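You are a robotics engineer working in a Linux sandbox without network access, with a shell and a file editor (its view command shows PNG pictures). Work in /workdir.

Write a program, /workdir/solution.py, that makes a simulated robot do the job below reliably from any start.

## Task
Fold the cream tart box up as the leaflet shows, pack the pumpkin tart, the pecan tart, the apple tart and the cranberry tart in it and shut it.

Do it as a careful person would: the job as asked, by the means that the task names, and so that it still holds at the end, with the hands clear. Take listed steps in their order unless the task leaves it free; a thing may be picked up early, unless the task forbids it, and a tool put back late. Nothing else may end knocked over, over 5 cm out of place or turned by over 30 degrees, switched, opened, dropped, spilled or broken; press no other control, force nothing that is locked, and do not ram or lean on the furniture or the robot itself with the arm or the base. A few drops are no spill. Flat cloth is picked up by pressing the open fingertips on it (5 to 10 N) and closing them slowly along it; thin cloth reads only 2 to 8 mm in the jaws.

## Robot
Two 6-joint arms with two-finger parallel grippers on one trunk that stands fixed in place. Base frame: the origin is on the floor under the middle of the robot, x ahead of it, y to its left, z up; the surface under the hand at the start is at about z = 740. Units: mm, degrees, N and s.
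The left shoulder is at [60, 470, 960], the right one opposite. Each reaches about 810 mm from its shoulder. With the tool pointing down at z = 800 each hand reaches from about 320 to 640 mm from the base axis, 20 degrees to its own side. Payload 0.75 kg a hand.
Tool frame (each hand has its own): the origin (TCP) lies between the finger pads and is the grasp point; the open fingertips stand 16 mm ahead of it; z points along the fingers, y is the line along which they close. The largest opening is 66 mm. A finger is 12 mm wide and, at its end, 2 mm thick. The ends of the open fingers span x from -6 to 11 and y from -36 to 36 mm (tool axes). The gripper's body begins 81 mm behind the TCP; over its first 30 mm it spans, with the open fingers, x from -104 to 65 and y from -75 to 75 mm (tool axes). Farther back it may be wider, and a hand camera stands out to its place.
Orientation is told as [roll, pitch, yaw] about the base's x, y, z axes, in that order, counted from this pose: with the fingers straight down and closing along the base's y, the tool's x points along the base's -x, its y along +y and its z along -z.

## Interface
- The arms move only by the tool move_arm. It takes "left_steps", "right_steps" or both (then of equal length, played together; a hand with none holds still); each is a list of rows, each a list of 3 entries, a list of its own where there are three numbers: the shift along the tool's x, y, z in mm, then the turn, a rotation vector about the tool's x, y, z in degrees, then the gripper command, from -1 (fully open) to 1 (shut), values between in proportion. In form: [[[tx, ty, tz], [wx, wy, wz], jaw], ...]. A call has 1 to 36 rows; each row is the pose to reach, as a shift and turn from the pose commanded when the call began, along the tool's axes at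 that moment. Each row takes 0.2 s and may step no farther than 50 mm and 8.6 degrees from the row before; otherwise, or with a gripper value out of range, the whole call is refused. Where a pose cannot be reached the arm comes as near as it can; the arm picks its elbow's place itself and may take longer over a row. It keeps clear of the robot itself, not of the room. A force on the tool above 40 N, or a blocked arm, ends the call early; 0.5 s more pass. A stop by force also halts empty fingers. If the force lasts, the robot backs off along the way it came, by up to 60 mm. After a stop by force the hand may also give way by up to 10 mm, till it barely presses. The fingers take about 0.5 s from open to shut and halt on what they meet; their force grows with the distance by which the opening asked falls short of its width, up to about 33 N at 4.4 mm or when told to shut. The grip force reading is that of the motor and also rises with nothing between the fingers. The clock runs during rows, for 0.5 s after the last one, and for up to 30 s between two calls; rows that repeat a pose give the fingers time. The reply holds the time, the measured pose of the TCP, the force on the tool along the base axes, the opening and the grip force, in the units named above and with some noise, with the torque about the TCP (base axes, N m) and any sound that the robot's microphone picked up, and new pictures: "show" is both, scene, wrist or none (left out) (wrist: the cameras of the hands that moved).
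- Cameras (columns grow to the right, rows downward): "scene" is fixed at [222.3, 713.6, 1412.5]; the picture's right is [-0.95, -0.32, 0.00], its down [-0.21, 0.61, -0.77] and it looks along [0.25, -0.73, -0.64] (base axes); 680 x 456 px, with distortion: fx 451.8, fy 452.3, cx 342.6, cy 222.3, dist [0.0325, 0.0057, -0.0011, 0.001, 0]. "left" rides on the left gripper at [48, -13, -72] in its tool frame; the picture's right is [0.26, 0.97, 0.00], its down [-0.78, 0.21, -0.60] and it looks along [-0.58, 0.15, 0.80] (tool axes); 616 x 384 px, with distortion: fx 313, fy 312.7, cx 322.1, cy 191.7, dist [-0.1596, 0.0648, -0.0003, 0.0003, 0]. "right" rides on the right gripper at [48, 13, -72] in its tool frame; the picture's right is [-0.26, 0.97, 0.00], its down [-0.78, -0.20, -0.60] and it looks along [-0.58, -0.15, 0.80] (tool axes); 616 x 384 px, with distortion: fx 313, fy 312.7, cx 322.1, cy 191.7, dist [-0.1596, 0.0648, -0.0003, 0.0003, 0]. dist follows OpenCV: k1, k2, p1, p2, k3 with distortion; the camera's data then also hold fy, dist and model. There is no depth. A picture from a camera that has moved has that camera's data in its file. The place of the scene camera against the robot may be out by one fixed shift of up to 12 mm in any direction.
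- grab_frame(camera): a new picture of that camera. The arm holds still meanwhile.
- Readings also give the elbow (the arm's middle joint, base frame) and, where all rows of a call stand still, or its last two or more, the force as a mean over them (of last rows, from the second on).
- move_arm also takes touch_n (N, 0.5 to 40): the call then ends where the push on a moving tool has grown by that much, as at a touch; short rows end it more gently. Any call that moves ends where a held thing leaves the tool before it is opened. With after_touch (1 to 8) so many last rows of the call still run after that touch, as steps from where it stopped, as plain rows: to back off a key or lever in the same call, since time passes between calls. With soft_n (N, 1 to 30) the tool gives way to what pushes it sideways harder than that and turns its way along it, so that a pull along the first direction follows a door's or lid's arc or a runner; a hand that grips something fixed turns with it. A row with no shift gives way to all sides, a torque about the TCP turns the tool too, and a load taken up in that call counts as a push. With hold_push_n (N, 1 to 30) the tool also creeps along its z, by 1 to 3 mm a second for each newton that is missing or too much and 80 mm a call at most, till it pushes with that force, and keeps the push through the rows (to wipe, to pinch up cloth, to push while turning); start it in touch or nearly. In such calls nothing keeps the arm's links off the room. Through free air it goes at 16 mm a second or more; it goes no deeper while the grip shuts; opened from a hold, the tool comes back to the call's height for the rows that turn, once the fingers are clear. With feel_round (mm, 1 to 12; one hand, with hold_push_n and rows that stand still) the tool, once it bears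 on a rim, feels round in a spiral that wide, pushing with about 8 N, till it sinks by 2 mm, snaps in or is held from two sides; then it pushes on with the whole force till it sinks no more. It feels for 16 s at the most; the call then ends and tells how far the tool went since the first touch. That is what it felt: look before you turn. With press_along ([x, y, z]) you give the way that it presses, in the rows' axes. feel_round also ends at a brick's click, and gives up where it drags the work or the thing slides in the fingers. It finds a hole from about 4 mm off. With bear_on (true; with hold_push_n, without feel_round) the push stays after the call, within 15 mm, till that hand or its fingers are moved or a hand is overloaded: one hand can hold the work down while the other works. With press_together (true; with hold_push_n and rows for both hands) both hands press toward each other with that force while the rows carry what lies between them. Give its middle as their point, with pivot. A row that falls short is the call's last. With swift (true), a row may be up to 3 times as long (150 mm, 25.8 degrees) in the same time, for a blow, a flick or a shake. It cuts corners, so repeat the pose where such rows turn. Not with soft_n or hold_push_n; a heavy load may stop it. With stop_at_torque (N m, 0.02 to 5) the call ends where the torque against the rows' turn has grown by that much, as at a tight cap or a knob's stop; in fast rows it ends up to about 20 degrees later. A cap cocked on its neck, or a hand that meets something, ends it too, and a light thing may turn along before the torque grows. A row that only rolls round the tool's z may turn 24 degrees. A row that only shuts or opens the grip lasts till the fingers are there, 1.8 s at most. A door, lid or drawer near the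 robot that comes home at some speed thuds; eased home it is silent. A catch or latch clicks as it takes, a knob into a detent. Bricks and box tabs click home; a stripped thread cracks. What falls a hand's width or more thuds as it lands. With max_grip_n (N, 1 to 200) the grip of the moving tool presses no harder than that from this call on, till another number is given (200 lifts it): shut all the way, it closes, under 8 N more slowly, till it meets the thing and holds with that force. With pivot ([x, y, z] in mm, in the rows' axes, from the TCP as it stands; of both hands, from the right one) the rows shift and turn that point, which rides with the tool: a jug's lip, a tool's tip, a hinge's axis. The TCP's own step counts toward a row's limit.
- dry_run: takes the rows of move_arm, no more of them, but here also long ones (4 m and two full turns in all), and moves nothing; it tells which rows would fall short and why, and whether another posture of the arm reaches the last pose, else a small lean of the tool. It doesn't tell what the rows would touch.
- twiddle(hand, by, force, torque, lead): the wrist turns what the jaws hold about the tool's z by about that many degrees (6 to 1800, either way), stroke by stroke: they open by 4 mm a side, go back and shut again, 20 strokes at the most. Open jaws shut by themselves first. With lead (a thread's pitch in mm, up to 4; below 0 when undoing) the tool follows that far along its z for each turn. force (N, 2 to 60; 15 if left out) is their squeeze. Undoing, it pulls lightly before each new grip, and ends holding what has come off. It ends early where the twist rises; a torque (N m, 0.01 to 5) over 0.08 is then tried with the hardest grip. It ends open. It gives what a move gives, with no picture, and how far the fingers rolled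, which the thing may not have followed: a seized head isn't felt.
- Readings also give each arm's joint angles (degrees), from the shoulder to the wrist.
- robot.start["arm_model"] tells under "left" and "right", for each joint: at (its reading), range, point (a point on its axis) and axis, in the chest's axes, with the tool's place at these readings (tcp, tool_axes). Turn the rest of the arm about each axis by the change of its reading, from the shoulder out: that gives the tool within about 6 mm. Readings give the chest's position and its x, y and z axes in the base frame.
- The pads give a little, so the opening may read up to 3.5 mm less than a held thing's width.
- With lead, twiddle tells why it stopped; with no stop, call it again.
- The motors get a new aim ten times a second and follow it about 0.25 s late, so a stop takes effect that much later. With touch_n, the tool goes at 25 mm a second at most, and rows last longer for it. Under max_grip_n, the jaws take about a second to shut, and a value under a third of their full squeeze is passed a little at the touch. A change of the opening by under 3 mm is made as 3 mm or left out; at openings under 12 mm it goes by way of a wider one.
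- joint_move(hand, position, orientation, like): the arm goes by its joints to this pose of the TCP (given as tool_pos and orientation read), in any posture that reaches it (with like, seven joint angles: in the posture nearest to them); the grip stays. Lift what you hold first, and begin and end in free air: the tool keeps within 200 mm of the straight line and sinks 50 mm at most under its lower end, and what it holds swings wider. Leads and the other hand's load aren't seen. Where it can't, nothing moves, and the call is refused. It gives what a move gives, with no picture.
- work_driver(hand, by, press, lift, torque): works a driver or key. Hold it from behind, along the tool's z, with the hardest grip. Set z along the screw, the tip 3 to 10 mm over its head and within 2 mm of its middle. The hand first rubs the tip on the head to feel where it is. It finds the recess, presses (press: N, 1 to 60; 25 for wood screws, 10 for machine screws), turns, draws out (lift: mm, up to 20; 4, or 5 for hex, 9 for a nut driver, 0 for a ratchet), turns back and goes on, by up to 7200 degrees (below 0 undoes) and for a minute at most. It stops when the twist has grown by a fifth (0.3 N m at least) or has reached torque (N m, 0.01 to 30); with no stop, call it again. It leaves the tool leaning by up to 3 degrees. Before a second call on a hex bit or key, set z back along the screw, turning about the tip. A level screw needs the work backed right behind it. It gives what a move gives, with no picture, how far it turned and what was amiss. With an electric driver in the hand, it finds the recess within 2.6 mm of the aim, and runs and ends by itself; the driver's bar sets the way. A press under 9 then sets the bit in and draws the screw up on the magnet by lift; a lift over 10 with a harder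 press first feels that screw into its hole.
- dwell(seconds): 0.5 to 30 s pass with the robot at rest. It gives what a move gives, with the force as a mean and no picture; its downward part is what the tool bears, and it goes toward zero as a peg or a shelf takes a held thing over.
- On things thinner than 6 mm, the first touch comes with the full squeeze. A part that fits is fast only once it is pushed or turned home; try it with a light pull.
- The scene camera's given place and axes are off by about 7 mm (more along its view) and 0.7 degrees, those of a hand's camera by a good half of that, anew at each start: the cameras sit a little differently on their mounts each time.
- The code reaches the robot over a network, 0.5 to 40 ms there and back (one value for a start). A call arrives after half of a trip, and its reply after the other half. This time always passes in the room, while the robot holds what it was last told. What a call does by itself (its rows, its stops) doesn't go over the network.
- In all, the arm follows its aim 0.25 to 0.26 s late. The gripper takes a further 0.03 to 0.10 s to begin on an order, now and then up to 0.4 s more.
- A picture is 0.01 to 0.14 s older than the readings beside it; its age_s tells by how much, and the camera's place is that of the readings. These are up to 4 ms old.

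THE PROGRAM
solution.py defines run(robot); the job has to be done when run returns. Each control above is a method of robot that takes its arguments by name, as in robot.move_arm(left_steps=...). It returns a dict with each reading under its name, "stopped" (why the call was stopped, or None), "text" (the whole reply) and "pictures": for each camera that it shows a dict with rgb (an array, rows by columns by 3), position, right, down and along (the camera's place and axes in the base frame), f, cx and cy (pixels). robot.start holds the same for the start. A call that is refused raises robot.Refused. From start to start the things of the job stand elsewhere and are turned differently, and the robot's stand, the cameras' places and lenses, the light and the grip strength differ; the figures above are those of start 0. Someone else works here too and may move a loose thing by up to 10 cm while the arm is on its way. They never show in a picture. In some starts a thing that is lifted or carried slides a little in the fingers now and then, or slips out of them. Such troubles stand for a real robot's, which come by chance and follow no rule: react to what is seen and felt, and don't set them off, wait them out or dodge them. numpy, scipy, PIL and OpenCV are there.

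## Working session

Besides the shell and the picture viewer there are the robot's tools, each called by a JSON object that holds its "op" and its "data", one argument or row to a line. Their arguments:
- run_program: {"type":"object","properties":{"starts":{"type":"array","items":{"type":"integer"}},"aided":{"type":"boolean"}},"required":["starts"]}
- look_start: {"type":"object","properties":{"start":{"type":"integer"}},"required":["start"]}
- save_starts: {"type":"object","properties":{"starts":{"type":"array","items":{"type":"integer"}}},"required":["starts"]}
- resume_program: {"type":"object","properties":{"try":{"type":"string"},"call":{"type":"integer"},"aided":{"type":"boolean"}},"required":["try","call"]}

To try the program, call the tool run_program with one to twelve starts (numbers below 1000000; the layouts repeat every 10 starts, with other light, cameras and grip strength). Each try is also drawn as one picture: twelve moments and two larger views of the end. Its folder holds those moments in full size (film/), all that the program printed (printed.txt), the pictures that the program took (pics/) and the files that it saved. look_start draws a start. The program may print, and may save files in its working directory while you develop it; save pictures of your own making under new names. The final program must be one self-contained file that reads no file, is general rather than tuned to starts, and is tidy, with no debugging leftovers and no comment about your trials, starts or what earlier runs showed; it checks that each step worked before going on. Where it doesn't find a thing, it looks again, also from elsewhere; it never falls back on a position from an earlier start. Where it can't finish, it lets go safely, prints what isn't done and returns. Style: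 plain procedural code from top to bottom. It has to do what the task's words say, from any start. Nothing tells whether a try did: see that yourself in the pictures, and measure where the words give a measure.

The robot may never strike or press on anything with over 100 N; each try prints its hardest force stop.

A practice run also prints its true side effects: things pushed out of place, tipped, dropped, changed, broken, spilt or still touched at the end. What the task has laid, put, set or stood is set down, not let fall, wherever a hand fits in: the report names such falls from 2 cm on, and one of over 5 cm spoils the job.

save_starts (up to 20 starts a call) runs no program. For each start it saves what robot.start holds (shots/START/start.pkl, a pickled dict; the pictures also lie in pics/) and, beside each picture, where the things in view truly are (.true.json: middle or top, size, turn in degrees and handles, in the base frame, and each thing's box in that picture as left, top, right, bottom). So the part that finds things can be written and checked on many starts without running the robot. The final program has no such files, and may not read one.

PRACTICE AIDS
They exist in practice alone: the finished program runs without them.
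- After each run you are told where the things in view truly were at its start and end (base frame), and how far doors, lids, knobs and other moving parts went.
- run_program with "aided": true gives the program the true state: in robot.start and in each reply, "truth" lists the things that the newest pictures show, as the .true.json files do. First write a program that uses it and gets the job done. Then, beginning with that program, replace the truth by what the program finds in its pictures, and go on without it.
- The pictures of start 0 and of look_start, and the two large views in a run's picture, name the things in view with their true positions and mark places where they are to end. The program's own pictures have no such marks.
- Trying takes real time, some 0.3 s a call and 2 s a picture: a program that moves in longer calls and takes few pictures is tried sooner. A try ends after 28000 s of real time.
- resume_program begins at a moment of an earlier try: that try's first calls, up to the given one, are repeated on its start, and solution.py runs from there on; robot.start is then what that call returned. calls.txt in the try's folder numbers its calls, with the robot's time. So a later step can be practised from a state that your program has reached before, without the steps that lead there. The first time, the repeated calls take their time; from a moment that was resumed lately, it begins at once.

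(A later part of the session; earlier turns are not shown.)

{"op": "run_program", "data": {
  "starts": [1002,1008,2008,1005,1006,106,2001,2007,104,1003],
  "aided": true
}}

```text
start 1002: the program ran to its end; ended at 1527 s after 978 calls; force stops 1, the hardest at 40 N; side effects: none; picture: runs/102_start1002/film.png
truly, at the start (base frame, mm): cream tart box middle [482.0, 13.0, 741.0], turned 14.0 degrees; pumpkin tart middle [403.0, -270.0, 762.0], turned -68.0 degrees; cream tart box inside top [482.0, 15.0, 743.0], turned 14.0 degrees; pecan tart middle [436.0, -350.0, 762.0], turned -28.0 degrees; apple tart middle [492.0, -234.0, 762.0], turned 12.0 degrees; cranberry tart middle [524.0, -313.0, 762.0], turned 52.0 degrees; cream tart box left back ear middle [352.0, 90.0, 741.0], turned to 0.0 degrees (shut 90.0, open 0.0); cream tart box left side middle [379.0, -14.0, 741.0], turned to -0.0 degrees (shut 90.0, open 0.0); serving board middle [464.0, -292.0, 746.0], turned -68.0 degrees; cream tart box back wall middle [456.0, 117.0, 741.0], turned to -0.0 degrees (shut 90.0, open 0.0); cream tart box left lid wing middle [336.0, 195.0, 741.0], turned to 0.0 degrees (shut 90.0, open 0.0); cream tart box lid middle [430.0, 216.0, 741.0], turned to 0.0 degrees (shut 90.0, open 0.0); cream tart box left front ear middle [405.0, -118.0, 741.0], turned to -0.0 degrees (shut 90.0, open 0.0); cream tart box front wall middle [509.0, -91.0, 741.0], turned to -0.0 degrees (shut 90.0, open 0.0); cream tart box right back ear middle [559.0, 143.0, 741.0], turned to 0.0 degrees (shut 90.0, open 0.0); cream tart box right side middle [586.0, 40.0, 741.0], turned to -0.0 degrees (shut 90.0, open 0.0)
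truly, at the end (base frame, mm): cream tart box middle [378.0, -43.0, 742.0], turned -5.0 degrees; serving board middle [464.0, -292.0, 746.0], turned -68.0 degrees; cream tart box wall top middle [371.0, -121.0, 792.0], turned to 94.9 degrees (shut 90.0, open 0.0); cream tart box front wall middle [370.0, -124.0, 767.0], turned to 89.5 degrees (shut 90.0, open 0.0); cream tart box lid flap middle [371.0, -113.0, 772.0], turned to 87.4 degrees (shut 90.0, open 0.0); cream tart box inner wall middle [371.0, -117.0, 767.0], turned to 84.3 degrees (shut 90.0, open 0.0); cream tart box lid middle [379.0, -36.0, 793.0], turned to 92.2 degrees (shut 90.0, open 0.0); cream tart box left lid wing middle [302.0, -32.0, 773.0], turned to 90.6 degrees (shut 90.0, open 0.0); cream tart box left side middle [297.0, -35.0, 767.0], turned to 90.9 degrees (shut 90.0, open 0.0); cream tart box left back ear middle [333.0, 40.0, 767.0], turned to 89.8 degrees (shut 90.0, open 0.0); cream tart box right side middle [459.0, -51.0, 767.0], turned to 91.2 degrees (shut 90.0, open 0.0); cream tart box back wall middle [386.0, 39.0, 767.0], turned to 87.5 degrees (shut 90.0, open 0.0)
truly, parts that move: cream tart box left back ear turns from 90 (shut) to 0 (open) degrees: 0 at the start, -68.8 to 157 on the way, 89.8 at the end; cream tart box left side turns from 90 (shut) to 0 (open) degrees: -0 at the start, -0 to 157.9 on the way, 90.9 at the end; cream tart box back wall turns from 90 (shut) to 0 (open) degrees: -0 at the start, -0.8 to 90.5 on the way, 87.5 at the end; cream tart box left lid wing turns from 90 (shut) to 0 (open) degrees: 0 at the start, 0 to 154.1 on the way, 90.6 at the end; cream tart box lid turns from 90 (shut) to 0 (open) degrees: 0 at the start, -0.1 to 92.2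 on the way, 92.2 at the end; cream tart box left front ear turns from 90 (shut) to 0 (open) degrees: -0 at the start, -68.8 to 154.6 on the way, 89.6 at the end; cream tart box front wall turns from 90 (shut) to 0 (open) degrees: -0 at the start, -0.1 to 90.5 on the way, 89.5 at the end; cream tart box right back ear turns from 90 (shut) to 0 (open) degrees: 0 at the start, -76 to 158.6 on the way, 89.8 at the end

start 1008: the program ran to its end; ended at 1698 s after 1092 calls; force stops 0; side effects: none; picture: runs/102_start1008/film.png
truly, at the start (base frame, mm): cream tart box middle [424.0, 155.0, 741.0], turned 68.0 degrees; pumpkin tart middle [530.0, -94.0, 762.0], turned -49.0 degrees; cream tart box inside top [422.0, 155.0, 743.0], turned 68.0 degrees; pecan tart middle [587.0, -159.0, 762.0], turned -9.0 degrees; apple tart middle [602.0, -31.0, 762.0], turned 31.0 degrees; cranberry tart middle [659.0, -95.0, 762.0], turned 71.0 degrees; cream tart box left back ear middle [284.0, 97.0, 741.0], turned to 0.0 degrees (shut 90.0, open 0.0); cream tart box left side middle [383.0, 56.0, 741.0], turned to -0.0 degrees (shut 90.0, open 0.0); cream tart box back wall middle [324.0, 196.0, 741.0], turned to -0.0 degrees (shut 90.0, open 0.0); cream tart box left lid wing middle [190.0, 147.0, 741.0], turned to 0.0 degrees (shut 90.0, open 0.0); cream tart box lid middle [230.0, 235.0, 741.0], turned to 0.0 degrees (shut 90.0, open 0.0); cream tart box left front ear middle [482.0, 15.0, 741.0], turned to -0.0 degrees (shut 90.0, open 0.0); cream tart box right back ear middle [366.0, 294.0, 741.0], turned to 0.0 degrees (shut 90.0, open 0.0); cream tart box front wall middle [523.0, 114.0, 741.0], turned to -0.0 degrees (shut 90.0, open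 0.0); cream tart box right side middle [465.0, 254.0, 741.0], turned to -0.0 degrees (shut 90.0, open 0.0); cream tart box wall top middle [549.0, 102.0, 741.0], turned to -0.0 degrees (shut 90.0, open 0.0)
truly, at the end (base frame, mm): cream tart box middle [371.0, 43.0, 742.0], turned 2.0 degrees; cream tart box back wall middle [369.0, 126.0, 767.0], turned to 87.6 degrees (shut 90.0, open 0.0); cream tart box left back ear middle [317.0, 120.0, 767.0], turned to 89.5 degrees (shut 90.0, open 0.0); box leaflet middle [626.0, 359.0, 873.0], turned -55.0 degrees; cream tart box lid middle [371.0, 50.0, 791.0], turned to 93.3 degrees (shut 90.0, open 0.0); cream tart box wall top middle [374.0, -36.0, 792.0], turned to 95.0 degrees (shut 90.0, open 0.0); cream tart box left lid wing middle [295.0, 45.0, 772.0], turned to 92.8 degrees (shut 90.0, open 0.0); cream tart box left side middle [290.0, 41.0, 767.0], turned to 90.7 degrees (shut 90.0, open 0.0); cream tart box front wall middle [374.0, -39.0, 767.0], turned to 89.5 degrees (shut 90.0, open 0.0); cream tart box right lid wing middle [447.0, 49.0, 772.0], turned to 92.8 degrees (shut 90.0, open 0.0); cream tart box inner wall middle [373.0, -32.0, 767.0], turned to 84.2 degrees (shut 90.0, open 0.0); cream tart box lid flap middle [373.0, -27.0, 769.0], turned to 86.4 degrees (shut 90.0, open 0.0); cream tart box right side middle [453.0, 45.0, 767.0], turned to 89.8 degrees (shut 90.0, open 0.0)
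truly, parts that move: cream tart box left back ear turns from 90 (shut) to 0 (open) degrees: 0 at the start, -68 to 160.2 on the way, 89.5 at the end; cream tart box left side turns from 90 (shut) to 0 (open) degrees: -0 at the start, -0 to 157.6 on the way, 90.7 at the end; cream tart box back wall turns from 90 (shut) to 0 (open) degrees: -0 at the start, -0.8 to 90.6 on the way, 87.6 at the end; cream tart box left lid wing turns from 90 (shut) to 0 (open) degrees: 0 at the start, 0 to 157.8 on the way, 92.8 at the end; cream tart box lid turns from 90 (shut) to 0 (open) degrees: 0 at the start, -0.2 to 93.3 on the way, 93.3 at the end; cream tart box left front ear turns from 90 (shut) to 0 (open) degrees: -0 at the start, -68.1 to 155.3 on the way, 89.6 at the end; cream tart box right back ear turns from 90 (shut) to 0 (open) degrees: 0 at the start, -73.9 to 160 on the way, 89.5 at the end; cream tart box front wall turns from 90 (shut) to 0 (open) degrees: -0 at the start, -0.1 to 90.5 on the way, 89.5 at the end

start 2008: the program ran to its end; ended at 1715 s after 1101 calls; force stops 0; side effects: none; picture: runs/102_start2008/film.png
truly, at the start (base frame, mm): cream tart box middle [424.0, 154.0, 741.0], turned 67.0 degrees; pumpkin tart middle [530.0, -94.0, 762.0], turned -49.0 degrees; cream tart box inside top [422.0, 155.0, 743.0], turned 67.0 degrees; pecan tart middle [587.0, -159.0, 762.0], turned -9.0 degrees; apple tart middle [602.0, -31.0, 762.0], turned 31.0 degrees; cranberry tart middle [659.0, -95.0, 762.0], turned 71.0 degrees; cream tart box left back ear middle [284.0, 96.0, 741.0], turned to 0.0 degrees (shut 90.0, open 0.0); cream tart box left lid wing middle [190.0, 147.0, 741.0], turned to 0.0 degrees (shut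 90.0, open 0.0); cream tart box left side middle [383.0, 55.0, 741.0], turned to -0.0 degrees (shut 90.0, open 0.0); cream tart box back wall middle [325.0, 195.0, 741.0], turned to -0.0 degrees (shut 90.0, open 0.0); cream tart box lid middle [230.0, 235.0, 741.0], turned to 0.0 degrees (shut 90.0, open 0.0); cream tart box left front ear middle [482.0, 14.0, 741.0], turned to -0.0 degrees (shut 90.0, open 0.0); cream tart box right back ear middle [366.0, 294.0, 741.0], turned to 0.0 degrees (shut 90.0, open 0.0); cream tart box lid flap middle [140.0, 272.0, 741.0], turned to 0.0 degrees (shut 90.0, open 0.0); cream tart box right lid wing middle [264.0, 325.0, 741.0], turned to 0.0 degrees (shut 90.0, open 0.0); serving board middle [595.0, -95.0, 746.0], turned -49.0 degrees
truly, at the end (base frame, mm): cream tart box back wall middle [369.0, 129.0, 767.0], turned to 87.6 degrees (shut 90.0, open 0.0); box leaflet middle [626.0, 359.0, 873.0], turned -55.0 degrees; cream tart box lid middle [374.0, 54.0, 790.0], turned to 93.8 degrees (shut 90.0, open 0.0); cream tart box left lid wing middle [299.0, 46.0, 771.0], turned to 92.4 degrees (shut 90.0, open 0.0); cream tart box wall top middle [380.0, -32.0, 792.0], turned to 95.0 degrees (shut 90.0, open 0.0); cream tart box left side middle [294.0, 41.0, 767.0], turned to 90.1 degrees (shut 90.0, open 0.0); cream tart box front wall middle [381.0, -35.0, 767.0], turned to 89.5 degrees (shut 90.0, open 0.0); cream tart box right side middle [456.0, 53.0, 767.0], turned to 89.8 degrees (shut 90.0, open 0.0); cream tart box inner wall middle [380.0, -28.0, 767.0], turned to 84.2 degrees (shut 90.0, open 0.0); cream tart box lid flap middle [380.0, -23.0, 767.0], turned to 85.9 degrees (shut 90.0, open 0.0)
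truly, parts that move: cream tart box left back ear turns from 90 (shut) to 0 (open) degrees: 0 at the start, -67.2 to 163.6 on the way, 89.7 at the end; cream tart box left lid wing turns from 90 (shut) to 0 (open) degrees: 0 at the start, 0 to 156.9 on the way, 92.4 at the end; cream tart box left side turns from 90 (shut) to 0 (open) degrees: -0 at the start, -0 to 157.4 on the way, 90.1 at the end; cream tart box back wall turns from 90 (shut) to 0 (open) degrees: -0 at the start, -0.5 to 90.6 on the way, 87.6 at the end; cream tart box lid turns from 90 (shut) to 0 (open) degrees: 0 at the start, 0 to 93.8 on the way, 93.8 at the end; cream tart box left front ear turns from 90 (shut) to 0 (open) degrees: -0 at the start, -67.2 to 155 on the way, 89.6 at the end; cream tart box right back ear turns from 90 (shut) to 0 (open) degrees: 0 at the start, -74.4 to 159.8 on the way, 89.5 at the end; cream tart box lid flap turns from 90 (shut) to 0 (open) degrees: 0 at the start, -38.6 to 137.1 on the way, 85.9 at the end

start 1005: the program ran to its end; ended at 1710 s after 1137 calls; force stops 0; side effects: none; picture: runs/102_start1005/film.png
truly, at the start (base frame, mm): cream tart box middle [314.0, 139.0, 741.0], turned 15.0 degrees; pumpkin tart middle [510.0, -91.0, 762.0], turned -43.0 degrees; pecan tart middle [573.0, -149.0, 762.0], turned -3.0 degrees; apple tart middle [575.0, -20.0, 762.0], turned 37.0 degrees; cranberry tart middle [638.0, -78.0, 762.0], turned 77.0 degrees; cream tart box right side middle [417.0, 167.0, 741.0], turned to -0.0 degrees (shut 90.0, open 0.0); cream tart box right back ear middle [389.0, 270.0, 741.0], turned to 0.0 degrees (shut 90.0, open 0.0); cream tart box right front ear middle [446.0, 64.0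, 741.0], turned to -0.0 degrees (shut 90.0, open 0.0); cream tart box back wall middle [286.0, 242.0, 741.0], turned to -0.0 degrees (shut 90.0, open 0.0); cream tart box front wall middle [342.0, 35.0, 741.0], turned to -0.0 degrees (shut 90.0, open 0.0); cream tart box wall top middle [350.0, 8.0, 741.0], turned to -0.0 degrees (shut 90.0, open 0.0); cream tart box inner wall middle [358.0, -20.0, 741.0], turned to 0.0 degrees (shut 90.0, open 0.0); cream tart box left side middle [211.0, 110.0, 741.0], turned to -0.0 degrees (shut 90.0, open 0.0); cream tart box left back ear middle [183.0, 213.0, 741.0], turned to 0.0 degrees (shut 90.0, open 0.0); cream tart box left front ear middle [239.0, 7.0, 741.0], turned to -0.0 degrees (shut 90.0, open 0.0); cream tart box right lid wing middle [351.0, 369.0, 741.0], turned to 0.0 degrees (shut 90.0, open 0.0)
truly, at the end (base frame, mm): cream tart box middle [375.0, 20.0, 741.0], turned 18.0 degrees; box leaflet middle [606.0, 403.0, 873.0], turned -57.0 degrees; cream tart box back wall middle [349.0, 99.0, 767.0], turned to 87.5 degrees (shut 90.0, open 0.0); cream tart box wall top middle [399.0, -54.0, 792.0], turned to 94.6 degrees (shut 90.0, open 0.0); cream tart box lid middle [373.0, 27.0, 794.0], turned to 91.6 degrees (shut 90.0, open 0.0); cream tart box front wall middle [400.0, -58.0, 767.0], turned to 89.5 degrees (shut 90.0, open 0.0); cream tart box lid flap middle [397.0, -47.0, 774.0], turned to 88.0 degrees (shut 90.0, open 0.0); cream tart box inner wall middle [398.0, -51.0, 767.0], turned to 84.6 degrees (shut 90.0, open 0.0); cream tart box right side middle [452.0, 45.0, 767.0], turned to 90.8 degrees (shut 90.0, open 0.0); cream tart box left lid wing middle [301.0, 0.0, 774.0], turned to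 90.6 degrees (shut 90.0, open 0.0); cream tart box left side middle [298.0, -5.0, 767.0], turned to 91.4 degrees (shut 90.0, open 0.0)
truly, parts that move: cream tart box right side turns from 90 (shut) to 0 (open) degrees: -0 at the start, -0 to 159.5 on the way, 90.8 at the end; cream tart box right back ear turns from 90 (shut) to 0 (open) degrees: 0 at the start, -74.1 to 158 on the way, 90 at the end; cream tart box right front ear turns from 90 (shut) to 0 (open) degrees: -0 at the start, -74.1 to 151.4 on the way, 89.6 at the end; cream tart box back wall turns from 90 (shut) to 0 (open) degrees: -0 at the start, -1.7 to 90.6 on the way, 87.5 at the end; cream tart box front wall turns from 90 (shut) to 0 (open) degrees: -0 at the start, -0.1 to 90.5 on the way, 89.5 at the end; cream tart box wall top turns from 90 (shut) to 0 (open) degrees: -0 at the start, -0 to 98.4 on the way, 94.6 at the end; cream tart box inner wall turns from 90 (shut) to 0 (open) degrees: 0 at the start, -0.1 to 109 on the way, 84.6 at the end; cream tart box left side turns from 90 (shut) to 0 (open) degrees: -0 at the start, -0 to 158.5 on the way, 91.4 at the end

start 1006: the program ran to its end; ended at 1596 s after 1020 calls; force stops 0; side effects: none; picture: runs/102_start1006/film.png
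truly, at the start (base frame, mm): cream tart box middle [419.0, 138.0, 741.0], turned 62.0 degrees; pumpkin tart middle [526.0, -133.0, 762.0], turned -38.0 degrees; cream tart box inside top [418.0, 139.0, 743.0], turned 62.0 degrees; pecan tart middle [594.0, -185.0, 762.0], turned 2.0 degrees; apple tart middle [585.0, -57.0, 762.0], turned 42.0 degrees; cranberry tart middle [653.0, -109.0, 762.0], turned 82.0 degrees; cream tart box back wall middle [325.0, 188.0, 741.0], turned to -0.0 degrees (shut 90.0, open 0.0); cream tart box left back ear middle [275.0, 94.0, 741.0], turned to 0.0 degrees (shut 90.0, open 0.0); cream tart box left side middle [369.0, 43.0, 741.0], turned to -0.0 degrees (shut 90.0, open 0.0); cream tart box lid middle [234.0, 236.0, 741.0], turned to 0.0 degrees (shut 90.0, open 0.0); cream tart box left lid wing middle [186.0, 152.0, 741.0], turned to 0.0 degrees (shut 90.0, open 0.0); cream tart box right back ear middle [375.0, 283.0, 741.0], turned to 0.0 degrees (shut 90.0, open 0.0); cream tart box right side middle [470.0, 233.0, 741.0], turned to -0.0 degrees (shut 90.0, open 0.0); cream tart box left front ear middle [464.0, -7.0, 741.0], turned to -0.0 degrees (shut 90.0, open 0.0); cream tart box right lid wing middle [277.0, 323.0, 741.0], turned to 0.0 degrees (shut 90.0, open 0.0); cream tart box front wall middle [514.0, 88.0, 741.0], turned to -0.0 degrees (shut 90.0, open 0.0)
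truly, at the end (base frame, mm): box leaflet middle [607.0, 453.0, 873.0], turned -49.0 degrees; cream tart box wall top middle [426.0, -80.0, 792.0], turned to 94.7 degrees (shut 90.0, open 0.0); cream tart box back wall middle [360.0, 67.0, 767.0], turned to 87.5 degrees (shut 90.0, open 0.0); cream tart box front wall middle [428.0, -83.0, 767.0], turned to 89.5 degrees (shut 90.0, open 0.0); cream tart box lid flap middle [423.0, -72.0, 772.0], turned to 87.5 degrees (shut 90.0, open 0.0); cream tart box inner wall middle [425.0, -76.0, 767.0], turned to 84.5 degrees (shut 90.0, open 0.0); cream tart box left side middle [320.0, -41.0, 767.0], turned to 91.4 degrees (shut 90.0, open 0.0); cream tart box left lid wing middle [323.0, -36.0, 773.0], turned to 93.3 degrees (shut 90.0, open 0.0); cream tart box lid middle [391.0, -2.0, 793.0], turned to 92.2 degrees (shut 90.0, open 0.0); cream tart box right lid wing middle [462.0, 26.0, 773.0], turned to 93.2 degrees (shut 90.0, open 0.0); cream tart box right side middle [468.0, 25.0, 767.0], turned to 90.4 degrees (shut 90.0, open 0.0); serving board middle [590.0, -121.0, 746.0], turned -38.0 degrees
truly, parts that move: cream tart box back wall turns from 90 (shut) to 0 (open) degrees: -0 at the start, -0.7 to 90.5 on the way, 87.5 at the end; cream tart box left back ear turns from 90 (shut) to 0 (open) degrees: 0 at the start, -65.8 to 158.8 on the way, 90.2 at the end; cream tart box left side turns from 90 (shut) to 0 (open) degrees: -0 at the start, -0 to 157 on the way, 91.4 at the end; cream tart box lid turns from 90 (shut) to 0 (open) degrees: 0 at the start, -0.2 to 92.6 on the way, 92.2 at the end; cream tart box left lid wing turns from 90 (shut) to 0 (open) degrees: 0 at the start, 0 to 158.1 on the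 way, 93.3 at the end; cream tart box right back ear turns from 90 (shut) to 0 (open) degrees: 0 at the start, -75.2 to 159.9 on the way, 90 at the end; cream tart box right side turns from 90 (shut) to 0 (open) degrees: -0 at the start, -0 to 159.9 on the way, 90.4 at the end; cream tart box left front ear turns from 90 (shut) to 0 (open) degrees: -0 at the start, -65.9 to 155.1 on the way, 89.6 at the end

start 106: the program ran to its end; ended at 1517 s after 965 calls; force stops 0; side effects: none; picture: runs/102_start106/film.png
truly, at the start (base frame, mm): cream tart box middle [419.0, 138.0, 741.0], turned 62.0 degrees; pumpkin tart middle [526.0, -133.0, 762.0], turned -38.0 degrees; cream tart box inside top [418.0, 139.0, 743.0], turned 62.0 degrees; pecan tart middle [594.0, -185.0, 762.0], turned 2.0 degrees; apple tart middle [585.0, -57.0, 762.0], turned 42.0 degrees; cranberry tart middle [653.0, -109.0, 762.0], turned 82.0 degrees; cream tart box back wall middle [325.0, 188.0, 741.0], turned to -0.0 degrees (shut 90.0, open 0.0); cream tart box right back ear middle [375.0, 283.0, 741.0], turned to 0.0 degrees (shut 90.0, open 0.0); cream tart box right side middle [470.0, 233.0, 741.0], turned to -0.0 degrees (shut 90.0, open 0.0); cream tart box left back ear middle [275.0, 94.0, 741.0], turned to 0.0 degrees (shut 90.0, open 0.0); cream tart box left side middle [369.0, 43.0, 741.0], turned to -0.0 degrees (shut 90.0, open 0.0); cream tart box lid middle [234.0, 236.0, 741.0], turned to 0.0 degrees (shut 90.0, open 0.0); cream tart box right lid wing middle [277.0, 323.0, 741.0], turned to 0.0 degrees (shut 90.0, open 0.0); cream tart box front wall middle [514.0, 88.0, 741.0], turned to -0.0 degrees (shut 90.0, open 0.0); cream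 tart box right front ear middle [564.0, 182.0, 741.0], turned to -0.0 degrees (shut 90.0, open 0.0); cream tart box left lid wing middle [186.0, 152.0, 741.0], turned to 0.0 degrees (shut 90.0, open 0.0)
truly, at the end (base frame, mm): pumpkin tart middle [366.0, -42.0, 753.0], turned -87.0 degrees; box leaflet middle [607.0, 453.0, 873.0], turned -49.0 degrees; cream tart box wall top middle [412.0, -78.0, 792.0], turned to 94.9 degrees (shut 90.0, open 0.0); cream tart box back wall middle [357.0, 73.0, 767.0], turned to 87.5 degrees (shut 90.0, open 0.0); cream tart box front wall middle [413.0, -82.0, 767.0], turned to 89.5 degrees (shut 90.0, open 0.0); cream tart box lid flap middle [409.0, -71.0, 775.0], turned to 88.2 degrees (shut 90.0, open 0.0); cream tart box inner wall middle [411.0, -75.0, 767.0], turned to 84.3 degrees (shut 90.0, open 0.0); cream tart box left back ear middle [309.0, 51.0, 767.0], turned to 89.8 degrees (shut 90.0, open 0.0); cream tart box left lid wing middle [313.0, -27.0, 775.0], turned to 92.7 degrees (shut 90.0, open 0.0); cream tart box left side middle [309.0, -33.0, 767.0], turned to 89.9 degrees (shut 90.0, open 0.0); cream tart box lid middle [383.0, 2.0, 794.0], turned to 91.3 degrees (shut 90.0, open 0.0); cream tart box right lid wing middle [456.0, 25.0, 775.0], turned to 92.1 degrees (shut 90.0, open 0.0); cream tart box right side middle [461.0, 23.0, 767.0], turned to 91.4 degrees (shut 90.0, open 0.0); serving board middle [590.0, -121.0, 746.0], turned -38.0 degrees
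truly, parts that move: cream tart box back wall turns from 90 (shut) to 0 (open) degrees: -0 at the start, -0.7 to 90.6 on the way, 87.5 at the end; cream tart box right back ear turns from 90 (shut) to 0 (open) degrees: 0 at the start, -76 to 158.8 on the way, 90.2 at the end; cream tart box right side turns from 90 (shut) to 0 (open) degrees: -0 at the start, -0 to 160.1 on the way, 91.4 at the end; cream tart box left back ear turns from 90 (shut) to 0 (open) degrees: 0 at the start, -71.9 to 161.1 on the way, 89.8 at the end; cream tart box left side turns from 90 (shut) to 0 (open) degrees: -0 at the start, -0 to 158.8 on the way, 89.9 at the end; cream tart box lid turns from 90 (shut) to 0 (open) degrees: 0 at the start, -0.1 to 92.1 on the way, 91.3 at the end; cream tart box right lid wing turns from 90 (shut) to 0 (open) degrees: 0 at the start, -0.5 to 156 on the way, 92.1 at the end; cream tart box front wall turns from 90 (shut) to 0 (open) degrees: -0 at the start, -0.1 to 90.5 on the way, 89.5 at the end

start 2001: the program ran to its end; ended at 1637 s after 1056 calls; force stops 0; side effects: none; picture: runs/102_start2001/film.png
truly, at the start (base frame, mm): cream tart box middle [472.0, 46.0, 741.0], turned -2.0 degrees; pumpkin tart middle [427.0, -244.0, 762.0], turned -94.0 degrees; cream tart box inside top [472.0, 47.0, 743.0], turned -2.0 degrees; pecan tart middle [422.0, -330.0, 762.0], turned -54.0 degrees; apple tart middle [523.0, -250.0, 762.0], turned -14.0 degrees; cranberry tart middle [518.0, -336.0, 762.0], turned 26.0 degrees; cream tart box left front ear middle [361.0, -58.0, 741.0], turned to -0.0 degrees (shut 90.0, open 0.0); cream tart box left side middle [364.0, 50.0, 741.0], turned to -0.0 degrees (shut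 90.0, open 0.0); serving board middle [472.0, -290.0, 746.0], turned -94.0 degrees; cream tart box left back ear middle [369.0, 156.0, 741.0], turned to 0.0 degrees (shut 90.0, open 0.0); cream tart box front wall middle [467.0, -62.0, 741.0], turned to -0.0 degrees (shut 90.0, open 0.0); cream tart box wall top middle [466.0, -90.0, 741.0], turned to -0.0 degrees (shut 90.0, open 0.0); cream tart box inner wall middle [465.0, -119.0, 741.0], turned to -0.0 degrees (shut 90.0, open 0.0); cream tart box back wall middle [476.0, 153.0, 741.0], turned to -0.0 degrees (shut 90.0, open 0.0); cream tart box left lid wing middle [383.0, 262.0, 741.0], turned to 0.0 degrees (shut 90.0, open 0.0); cream tart box right front ear middle [574.0, -66.0, 741.0], turned to -0.0 degrees (shut 90.0, open 0.0)
truly, at the end (base frame, mm): cream tart box wall top middle [369.0, -129.0, 792.0], turned to 95.0 degrees (shut 90.0, open 0.0); serving board middle [472.0, -290.0, 746.0], turned -94.0 degrees; cream tart box front wall middle [369.0, -132.0, 767.0], turned to 89.5 degrees (shut 90.0, open 0.0); cream tart box inner wall middle [370.0, -125.0, 767.0], turned to 84.2 degrees (shut 90.0, open 0.0); cream tart box lid flap middle [370.0, -121.0, 770.0], turned to 86.7 degrees (shut 90.0, open 0.0); cream tart box lid middle [378.0, -44.0, 792.0], turned to 93.0 degrees (shut 90.0, open 0.0); cream tart box left lid wing middle [302.0, -39.0, 772.0], turned to 91.0 degrees (shut 90.0, open 0.0); cream tart box left side middle [297.0, -43.0, 767.0], turned to 91.4 degrees (shut 90.0, open 0.0); cream tart box right lid wing middle [454.0, -55.0, 772.0], turned to 92.4 degrees (shut 90.0, open 0.0); cream tart box right side middle [458.0, -60.0, 767.0], turned to 91.5 degrees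 (shut 90.0, open 0.0); cream tart box left back ear middle [334.0, 32.0, 766.0], turned to 90.6 degrees (shut 90.0, open 0.0); cream tart box back wall middle [386.0, 31.0, 767.0], turned to 87.6 degrees (shut 90.0, open 0.0)
truly, parts that move: cream tart box left front ear turns from 90 (shut) to 0 (open) degrees: -0 at the start, -70.7 to 161.2 on the way, 89.6 at the end; cream tart box left side turns from 90 (shut) to 0 (open) degrees: -0 at the start, -0 to 158.4 on the way, 91.4 at the end; cream tart box left back ear turns from 90 (shut) to 0 (open) degrees: 0 at the start, -70.7 to 159.9 on the way, 90.6 at the end; cream tart box front wall turns from 90 (shut) to 0 (open) degrees: -0 at the start, -0.2 to 90.5 on the way, 89.5 at the end; cream tart box wall top turns from 90 (shut) to 0 (open) degrees: -0 at the start, -0.3 to 130.4 on the way, 95 at the end; cream tart box inner wall turns from 90 (shut) to 0 (open) degrees: -0 at the start, -0.1 to 105.8 on the way, 84.2 at the end; cream tart box back wall turns from 90 (shut) to 0 (open) degrees: -0 at the start, -1.3 to 90.5 on the way, 87.6 at the end; cream tart box left lid wing turns from 90 (shut) to 0 (open) degrees: 0 at the start, 0 to 154.7 on the way, 91 at the end

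start 2007: the program ran to its end; ended at 1551 s after 974 calls; force stops 0; side effects: none; picture: runs/102_start2007/film.png
truly, at the start (base frame, mm): cream tart box middle [403.0, 24.0, 741.0], turned -10.0 degrees; pumpkin tart middle [439.0, -222.0, 762.0], turned -102.0 degrees; cream tart box inside top [404.0, 26.0, 743.0], turned -10.0 degrees; pecan tart middle [421.0, -306.0, 762.0], turned -62.0 degrees; apple tart middle [533.0, -242.0, 762.0], turned -22.0 degrees; cranberry tart middle [515.0, -326.0, 762.0], turned 18.0 degrees; serving board middle [477.0, -274.0, 746.0], turned -102.0 degrees; cream tart box left side middle [298.0, 42.0, 741.0], turned to -0.0 degrees (shut 90.0, open 0.0); cream tart box left back ear middle [316.0, 147.0, 741.0], turned to 0.0 degrees (shut 90.0, open 0.0); cream tart box back wall middle [421.0, 130.0, 741.0], turned to -0.0 degrees (shut 90.0, open 0.0); cream tart box inner wall middle [376.0, -138.0, 741.0], turned to -0.0 degrees (shut 90.0, open 0.0); cream tart box left front ear middle [280.0, -64.0, 741.0], turned to -0.0 degrees (shut 90.0, open 0.0); cream tart box front wall middle [385.0, -82.0, 741.0], turned to -0.0 degrees (shut 90.0, open 0.0); cream tart box wall top middle [380.0, -110.0, 741.0], turned to -0.0 degrees (shut 90.0, open 0.0); cream tart box right side middle [509.0, 6.0, 741.0], turned to -0.0 degrees (shut 90.0, open 0.0); cream tart box right back ear middle [527.0, 111.0, 741.0], turned to 0.0 degrees (shut 90.0, open 0.0)
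truly, at the end (base frame, mm): cream tart box middle [357.0, -52.0, 742.0], turned -5.0 degrees; cream tart box wall top middle [350.0, -130.0, 792.0], turned to 94.9 degrees (shut 90.0, open 0.0); serving board middle [477.0, -274.0, 746.0], turned -102.0 degrees; cream tart box front wall middle [349.0, -133.0, 767.0], turned to 89.5 degrees (shut 90.0, open 0.0); cream tart box lid flap middle [351.0, -122.0, 772.0], turned to 87.4 degrees (shut 90.0, open 0.0); cream tart box inner wall middle [350.0, -126.0, 767.0], turned to 84.3 degrees (shut 90.0, open 0.0); cream tart box lid middle [358.0, -45.0, 793.0], turned to 92.3 degrees (shut 90.0, open 0.0); cream tart box left lid wing middle [281.0, -41.0, 773.0], turned to 90.3 degrees (shut 90.0, open 0.0); cream tart box right lid wing middle [433.0, -55.0, 773.0], turned to 92.6 degrees (shut 90.0, open 0.0); cream tart box left side middle [277.0, -44.0, 767.0], turned to 91.2 degrees (shut 90.0, open 0.0); cream tart box right side middle [438.0, -60.0, 767.0], turned to 91.4 degrees (shut 90.0, open 0.0); cream tart box back wall middle [365.0, 30.0, 767.0], turned to 87.5 degrees (shut 90.0, open 0.0)
truly, parts that move: cream tart box left side turns from 90 (shut) to 0 (open) degrees: -0 at the start, -0 to 159.6 on the way, 91.2 at the end; cream tart box left back ear turns from 90 (shut) to 0 (open) degrees: 0 at the start, -74.3 to 160.7 on the way, 90.1 at the end; cream tart box back wall turns from 90 (shut) to 0 (open) degrees: -0 at the start, -0.5 to 90.5 on the way, 87.5 at the end; cream tart box inner wall turns from 90 (shut) to 0 (open) degrees: -0 at the start, -0.1 to 108.6 on the way, 84.3 at the end; cream tart box left front ear turns from 90 (shut) to 0 (open) degrees: -0 at the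 start, -74.3 to 159.7 on the way, 89.6 at the end; cream tart box front wall turns from 90 (shut) to 0 (open) degrees: -0 at the start, -0.1 to 89.9 on the way, 89.5 at the end; cream tart box wall top turns from 90 (shut) to 0 (open) degrees: -0 at the start, -0.7 to 134.8 on the way, 94.9 at the end; cream tart box right side turns from 90 (shut) to 0 (open) degrees: -0 at the start, -0 to 159.7 on the way, 91.4 at the end

start 104: the program ran to its end; ended at 1496 s after 957 calls; force stops 0; side effects: none; picture: runs/102_start104/film.png
truly, at the start (base frame, mm): cream tart box middle [465.0, 39.0, 741.0], turned 0.0 degrees; pumpkin tart middle [364.0, -298.0, 762.0], turned -77.0 degrees; cream tart box inside top [465.0, 40.0, 743.0], turned 0.0 degrees; pecan tart middle [382.0, -382.0, 762.0], turned -37.0 degrees; apple tart middle [457.0, -277.0, 762.0], turned 3.0 degrees; cranberry tart middle [476.0, -361.0, 762.0], turned 43.0 degrees; cream tart box left side middle [357.0, 40.0, 741.0], turned to -0.0 degrees (shut 90.0, open 0.0); cream tart box left front ear middle [357.0, -68.0, 741.0], turned to -0.0 degrees (shut 90.0, open 0.0); cream tart box left back ear middle [358.0, 146.0, 741.0], turned to 0.0 degrees (shut 90.0, open 0.0); cream tart box front wall middle [464.0, -69.0, 741.0], turned to -0.0 degrees (shut 90.0, open 0.0); serving board middle [420.0, -329.0, 746.0], turned -77.0 degrees; cream tart box wall top middle [463.0, -97.0, 741.0], turned to -0.0 degrees (shut 90.0, open 0.0); cream tart box back wall middle [465.0, 146.0, 741.0], turned to -0.0 degrees (shut 90.0, open 0.0); cream tart box inner wall middle [463.0, -126.0, 741.0], turned to -0.0 degrees (shut 90.0, open 0.0); cream tart box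 right side middle [572.0, 38.0, 741.0], turned to -0.0 degrees (shut 90.0, open 0.0); cream tart box right front ear middle [571.0, -70.0, 741.0], turned to -0.0 degrees (shut 90.0, open 0.0)
truly, at the end (base frame, mm): cream tart box middle [379.0, -53.0, 742.0], turned 7.0 degrees; serving board middle [420.0, -329.0, 746.0], turned -77.0 degrees; cream tart box wall top middle [388.0, -131.0, 792.0], turned to 94.9 degrees (shut 90.0, open 0.0); cream tart box front wall middle [389.0, -134.0, 767.0], turned to 89.5 degrees (shut 90.0, open 0.0); cream tart box inner wall middle [388.0, -127.0, 767.0], turned to 84.3 degrees (shut 90.0, open 0.0); cream tart box lid flap middle [388.0, -123.0, 769.0], turned to 86.3 degrees (shut 90.0, open 0.0); cream tart box lid middle [379.0, -46.0, 791.0], turned to 93.4 degrees (shut 90.0, open 0.0); cream tart box left side middle [299.0, -62.0, 767.0], turned to 90.8 degrees (shut 90.0, open 0.0); cream tart box left lid wing middle [303.0, -58.0, 771.0], turned to 92.7 degrees (shut 90.0, open 0.0); cream tart box back wall middle [370.0, 29.0, 767.0], turned to 87.6 degrees (shut 90.0, open 0.0); cream tart box right lid wing middle [455.0, -40.0, 771.0], turned to 92.6 degrees (shut 90.0, open 0.0); cream tart box right side middle [460.0, -44.0, 767.0], turned to 90.0 degrees (shut 90.0, open 0.0)
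truly, parts that move: cream tart box left side turns from 90 (shut) to 0 (open) degrees: -0 at the start, -0 to 159.1 on the way, 90.8 at the end; cream tart box left front ear turns from 90 (shut) to 0 (open) degrees: -0 at the start, -72.7 to 159.2 on the way, 89.6 at the end; cream tart box left back ear turns from 90 (shut) to 0 (open) degrees: 0 at the start, -72.7 to 159.1 on the way, 89.5 at the end; cream tart box front wall turns from 90 (shut) to 0 (open) degrees: -0 at the start, -0.1 to 90.5 on the way, 89.5 at the end; cream tart box wall top turns from 90 (shut) to 0 (open) degrees: -0 at the start, -0 to 126.4 on the way, 94.9 at the end; cream tart box back wall turns from 90 (shut) to 0 (open) degrees: -0 at the start, -1.6 to 90.5 on the way, 87.6 at the end; cream tart box inner wall turns from 90 (shut) to 0 (open) degrees: -0 at the start, -0 to 110.2 on the way, 84.3 at the end; cream tart box right side turns from 90 (shut) to 0 (open) degrees: -0 at the start, -0 to 159.1 on the way, 90 at the end

start 1003: the program ran to its end; ended at 1603 s after 1013 calls; force stops 0; side effects: none; picture: runs/102_start1003/film.png
truly, at the start (base frame, mm): cream tart box middle [424.0, 103.0, 741.0], turned 24.0 degrees; pumpkin tart middle [367.0, -231.0, 762.0], turned -102.0 degrees; cream tart box inside top [423.0, 105.0, 743.0], turned 24.0 degrees; pecan tart middle [349.0, -315.0, 762.0], turned -62.0 degrees; apple tart middle [461.0, -252.0, 762.0], turned -22.0 degrees; cranberry tart middle [442.0, -336.0, 762.0], turned 18.0 degrees; serving board middle [405.0, -283.0, 746.0], turned -102.0 degrees; cream tart box left side middle [326.0, 59.0, 741.0], turned to -0.0 degrees (shut 90.0, open 0.0); cream tart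 box left back ear middle [282.0, 156.0, 741.0], turned to 0.0 degrees (shut 90.0, open 0.0); cream tart box left front ear middle [371.0, -39.0, 741.0], turned to -0.0 degrees (shut 90.0, open 0.0); cream tart box back wall middle [379.0, 201.0, 741.0], turned to -0.0 degrees (shut 90.0, open 0.0); cream tart box front wall middle [468.0, 5.0, 741.0], turned to -0.0 degrees (shut 90.0, open 0.0); cream tart box wall top middle [480.0, -21.0, 741.0], turned to -0.0 degrees (shut 90.0, open 0.0); cream tart box inner wall middle [492.0, -47.0, 741.0], turned to -0.0 degrees (shut 90.0, open 0.0); cream tart box right side middle [521.0, 147.0, 741.0], turned to -0.0 degrees (shut 90.0, open 0.0); cream tart box left lid wing middle [248.0, 256.0, 741.0], turned to 0.0 degrees (shut 90.0, open 0.0)
truly, at the end (base frame, mm): cream tart box inside top [344.0, -61.0, 743.0], turned 10.0 degrees; serving board middle [405.0, -283.0, 746.0], turned -102.0 degrees; cream tart box wall top middle [358.0, -140.0, 792.0], turned to 94.9 degrees (shut 90.0, open 0.0); cream tart box front wall middle [358.0, -143.0, 767.0], turned to 89.5 degrees (shut 90.0, open 0.0); cream tart box inner wall middle [357.0, -136.0, 767.0], turned to 84.3 degrees (shut 90.0, open 0.0); cream tart box lid flap middle [356.0, -132.0, 765.0], turned to 85.1 degrees (shut 90.0, open 0.0); cream tart box lid middle [343.0, -55.0, 789.0], turned to 94.6 degrees (shut 90.0, open 0.0); cream tart box left side middle [265.0, -76.0, 767.0], turned to 91.4 degrees (shut 90.0, open 0.0); cream tart box left lid wing middle [269.0, -71.0, 770.0], turned to 92.8 degrees (shut 90.0, open 0.0); cream tart box right lid wing middle [419.0, -45.0, 770.0], turned to 93.0 degrees (shut 90.0, open 0.0); cream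 tart box right side middle [424.0, -49.0, 767.0], turned to 91.1 degrees (shut 90.0, open 0.0); cream tart box back wall middle [331.0, 19.0, 767.0], turned to 87.7 degrees (shut 90.0, open 0.0); cream tart box left back ear middle [280.0, 6.0, 766.0], turned to 89.5 degrees (shut 90.0, open 0.0)
truly, parts that move: cream tart box left side turns from 90 (shut) to 0 (open) degrees: -0 at the start, -0 to 158.2 on the way, 91.4 at the end; cream tart box left back ear turns from 90 (shut) to 0 (open) degrees: 0 at the start, -69.8 to 158.3 on the way, 89.5 at the end; cream tart box left front ear turns from 90 (shut) to 0 (open) degrees: -0 at the start, -69.8 to 156.6 on the way, 89.6 at the end; cream tart box back wall turns from 90 (shut) to 0 (open) degrees: -0 at the start, -1.6 to 90.5 on the way, 87.7 at the end; cream tart box front wall turns from 90 (shut) to 0 (open) degrees: -0 at the start, -0.1 to 90.4 on the way, 89.5 at the end; cream tart box wall top turns from 90 (shut) to 0 (open) degrees: -0 at the start, -0 to 130.5 on the way, 94.9 at the end; cream tart box inner wall turns from 90 (shut) to 0 (open) degrees: -0 at the start, -0.2 to 108.1 on the way, 84.3 at the end; cream tart box right side turns from 90 (shut) to 0 (open) degrees: -0 at the start, -0 to 159.6 on the way, 91.1 at the end
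```

```bash
cd /workdir && ls && cat build.sh && wc -l solution.py && diff <(cat solution.py) <(cat v/final_098.py) | head -80; grep -n "dev\b\|import " solution.py | head -20
```

```text
__pycache__
build.sh
c.py
cal.pkl
dev.py
ed.py
ex.sh
exp1.py
exp2.py
fit0.pkl
fit0.py
fit1.pkl
fit1.py
fit2.py
fit3.py
fit4.py
g.py
geo.py
go.sh
kin.py
lib0.py
lib1.py
lib2.py
lib3.py
lib4.py
m.py
main.py
mont.py
o.sh
off.py
pics
q.py
runs
s.sh
shots
solution.py
src
start0
t1.py
t10.py
t11.py
t12.py
t13.py
t14.py
t15.py
t16.py
t2.py
t20.py
t21.py
t22.py
t3.py
t30.py
t31.py
t32.py
t33.py
t34.py
t35.py
t36.py
t4.py
t40.py
t41.py
t42.py
t43.py
t44.py
t45.py
t46.py
t47.py
t48.py
t49.py
t5.py
t50.py
t51.py
t52.py
t53.py
t54.py
t55.py
t56.py
t57.py
t58.py
t59.py
t6.py
t60.py
t61.py
t62.py
t63.py
t7.py
t70.py
t71.py
t72.py
t73.py
t74.py
t75.py
t8.py
t9.py
tail_dev.py
tail_survey.py
top.py
v
vis0.py
#!/bin/bash
# build.sh [dev tail file]
cd /workdir; cat src/[a-z]_*.py > main.py; cp main.py solution.py
if [ -n "$1" ]; then cat $1 >> solution.py; fi
2452 solution.py
1626c1626
<     stages = [(112, 26, 22, 2, 7), (120, 21, 29, 1, 5), (133, 15, 32, -1, 5), (147, 8, 34, -1, 5), (160, 2, 37, -1, 4), (160, 2, 43, -1, 2)]
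---
>     stages = [(112, 26, 22, 2, 7), (120, 21, 29, 1, 5), (133, 15, 32, -1, 5), (147, 8, 34, -1, 5), (163, 2, 36, -1, 4)]
1657c1657
<     for newtons, out in ((33, 5), (30, 10), (33, 14), (30, 7), (33, 0), (30, -8), (20, 0), (19, 7), (20, 0)) * 2:
---
>     for newtons, out in ((33, 5), (30, 10), (33, 14), (30, 7), (33, 0), (30, -8), (20, 0), (19, 7), (20, 0)):
1898,1902d1897
< def room_to_lid(middle):
<     """How far a tart at this place in the box is out of the way of the lid's wings and flap."""
<     return ([47, 43] - np.abs(middle[:2] - [0, 4])).min()
< 
< 
1904c1899
<     return room_to_lid(in_frame(job.pose, job.tarts[kind])) > 0
---
>     return (np.abs(in_frame(job.pose, job.tarts[kind])[:2] - [0, 1.5]) < [45, 40]).all()
1971,1983d1965
< def pairings(options, place, others):
<     """Each way to take a tart with each way to put it at this place, and their score. The hand keeps its lean, so that the tart stays level."""
<     if room_to_lid(place) < 1 or any(np.linalg.norm((place - other)[:2]) < 53 for other in others):
<         return
<     for hand in HANDS:
<         leans = {take.lean for _, by, take, _ in options if by == hand}
<         puts = [c for c in grasp_choices(shape(job.angles), place, leans, 58) if clearance(c, tart_blocks(others)) > 0]
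<         rooms = reach_room(hand, puts, job.pose[None], job.room)[0][0] if puts else []
<         for (put, room), (score, by, take, posture) in itertools.product(zip(puts, rooms), options):
<             if room > 0 and by == hand and take.lean == put.lean:
<                 yield min(room, put.clear) + score - abs(turn_between(take, put)) / 25, hand, take, put, posture
< 
< 
1985c1967
<     """How to take a tart and where and how to put it; it goes a little off its slot if the others leave too little room."""
---
>     """How to take a tart and where and how to put it: the hand keeps its lean, so that the tart stays level."""
1987,1994c1969,1983
<     options = takes(kind, shape(job.angles))
<     for shifts in ((0,), (-4, 0, 4), (-8, 0, 8), (0, 8, 14)):
<         pairs = [(score - 20 * (slot != job.slots[kind]).any(), *pair) for slot in SLOTS for by in lattice(shifts, shifts)
<                  for score, *pair in pairings(options, slot + by * np.sign(slot), others)]
<         for _, hand, take, put, posture in sorted(pairs, key=lambda pair: -pair[0])[:40]:
<             way = carry_way(hand, take, put, posture, others)
<             if way:
<                 return SimpleNamespace(hand=hand, posture=posture, take=take.way, way=way, put=put.way)
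---
>     free = [slot for slot in SLOTS if all(np.linalg.norm((slot - other)[:2]) > 53 for other in others)]
>     options, pairs = takes(kind, shape(job.angles)), []
>     for slot in free:
>         for hand in {hand for _, hand, *_ in options}:
>             leans = {take.lean for _, by, take, _ in options if by == hand}
>             puts = [c for c in grasp_choices(shape(job.angles), slot, leans, 58) if clearance(c, tart_blocks(others)) > 0]
>             rooms = reach_room(hand, puts, job.pose[None], job.room)[0][0] if puts else []
>             for (put, room), (score, by, take, posture) in itertools.product(zip(puts, rooms), options):
>                 if room > 0 and by == hand and take.lean == put.lean:
>                     cost = 20 * (slot != job.slots[kind]).any() + abs(turn_between(take, put)) / 25
>                     pairs.append((min(room, put.clear) + score - cost, hand, take, put, posture))
>     for _, hand, take, put, posture in sorted(pairs, key=lambda pair: -pair[0])[:40]:
>         way = carry_way(hand, take, put, posture, others)
>         if way:
>             return SimpleNamespace(hand=hand, posture=posture, take=take.way, way=way, put=put.way)
8:import functools
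9:import itertools
10:import re
11:from types import SimpleNamespace
13:import cv2
14:import numpy as np
15:from scipy.optimize import least_squares
16:from scipy.spatial.transform import Rotation
```

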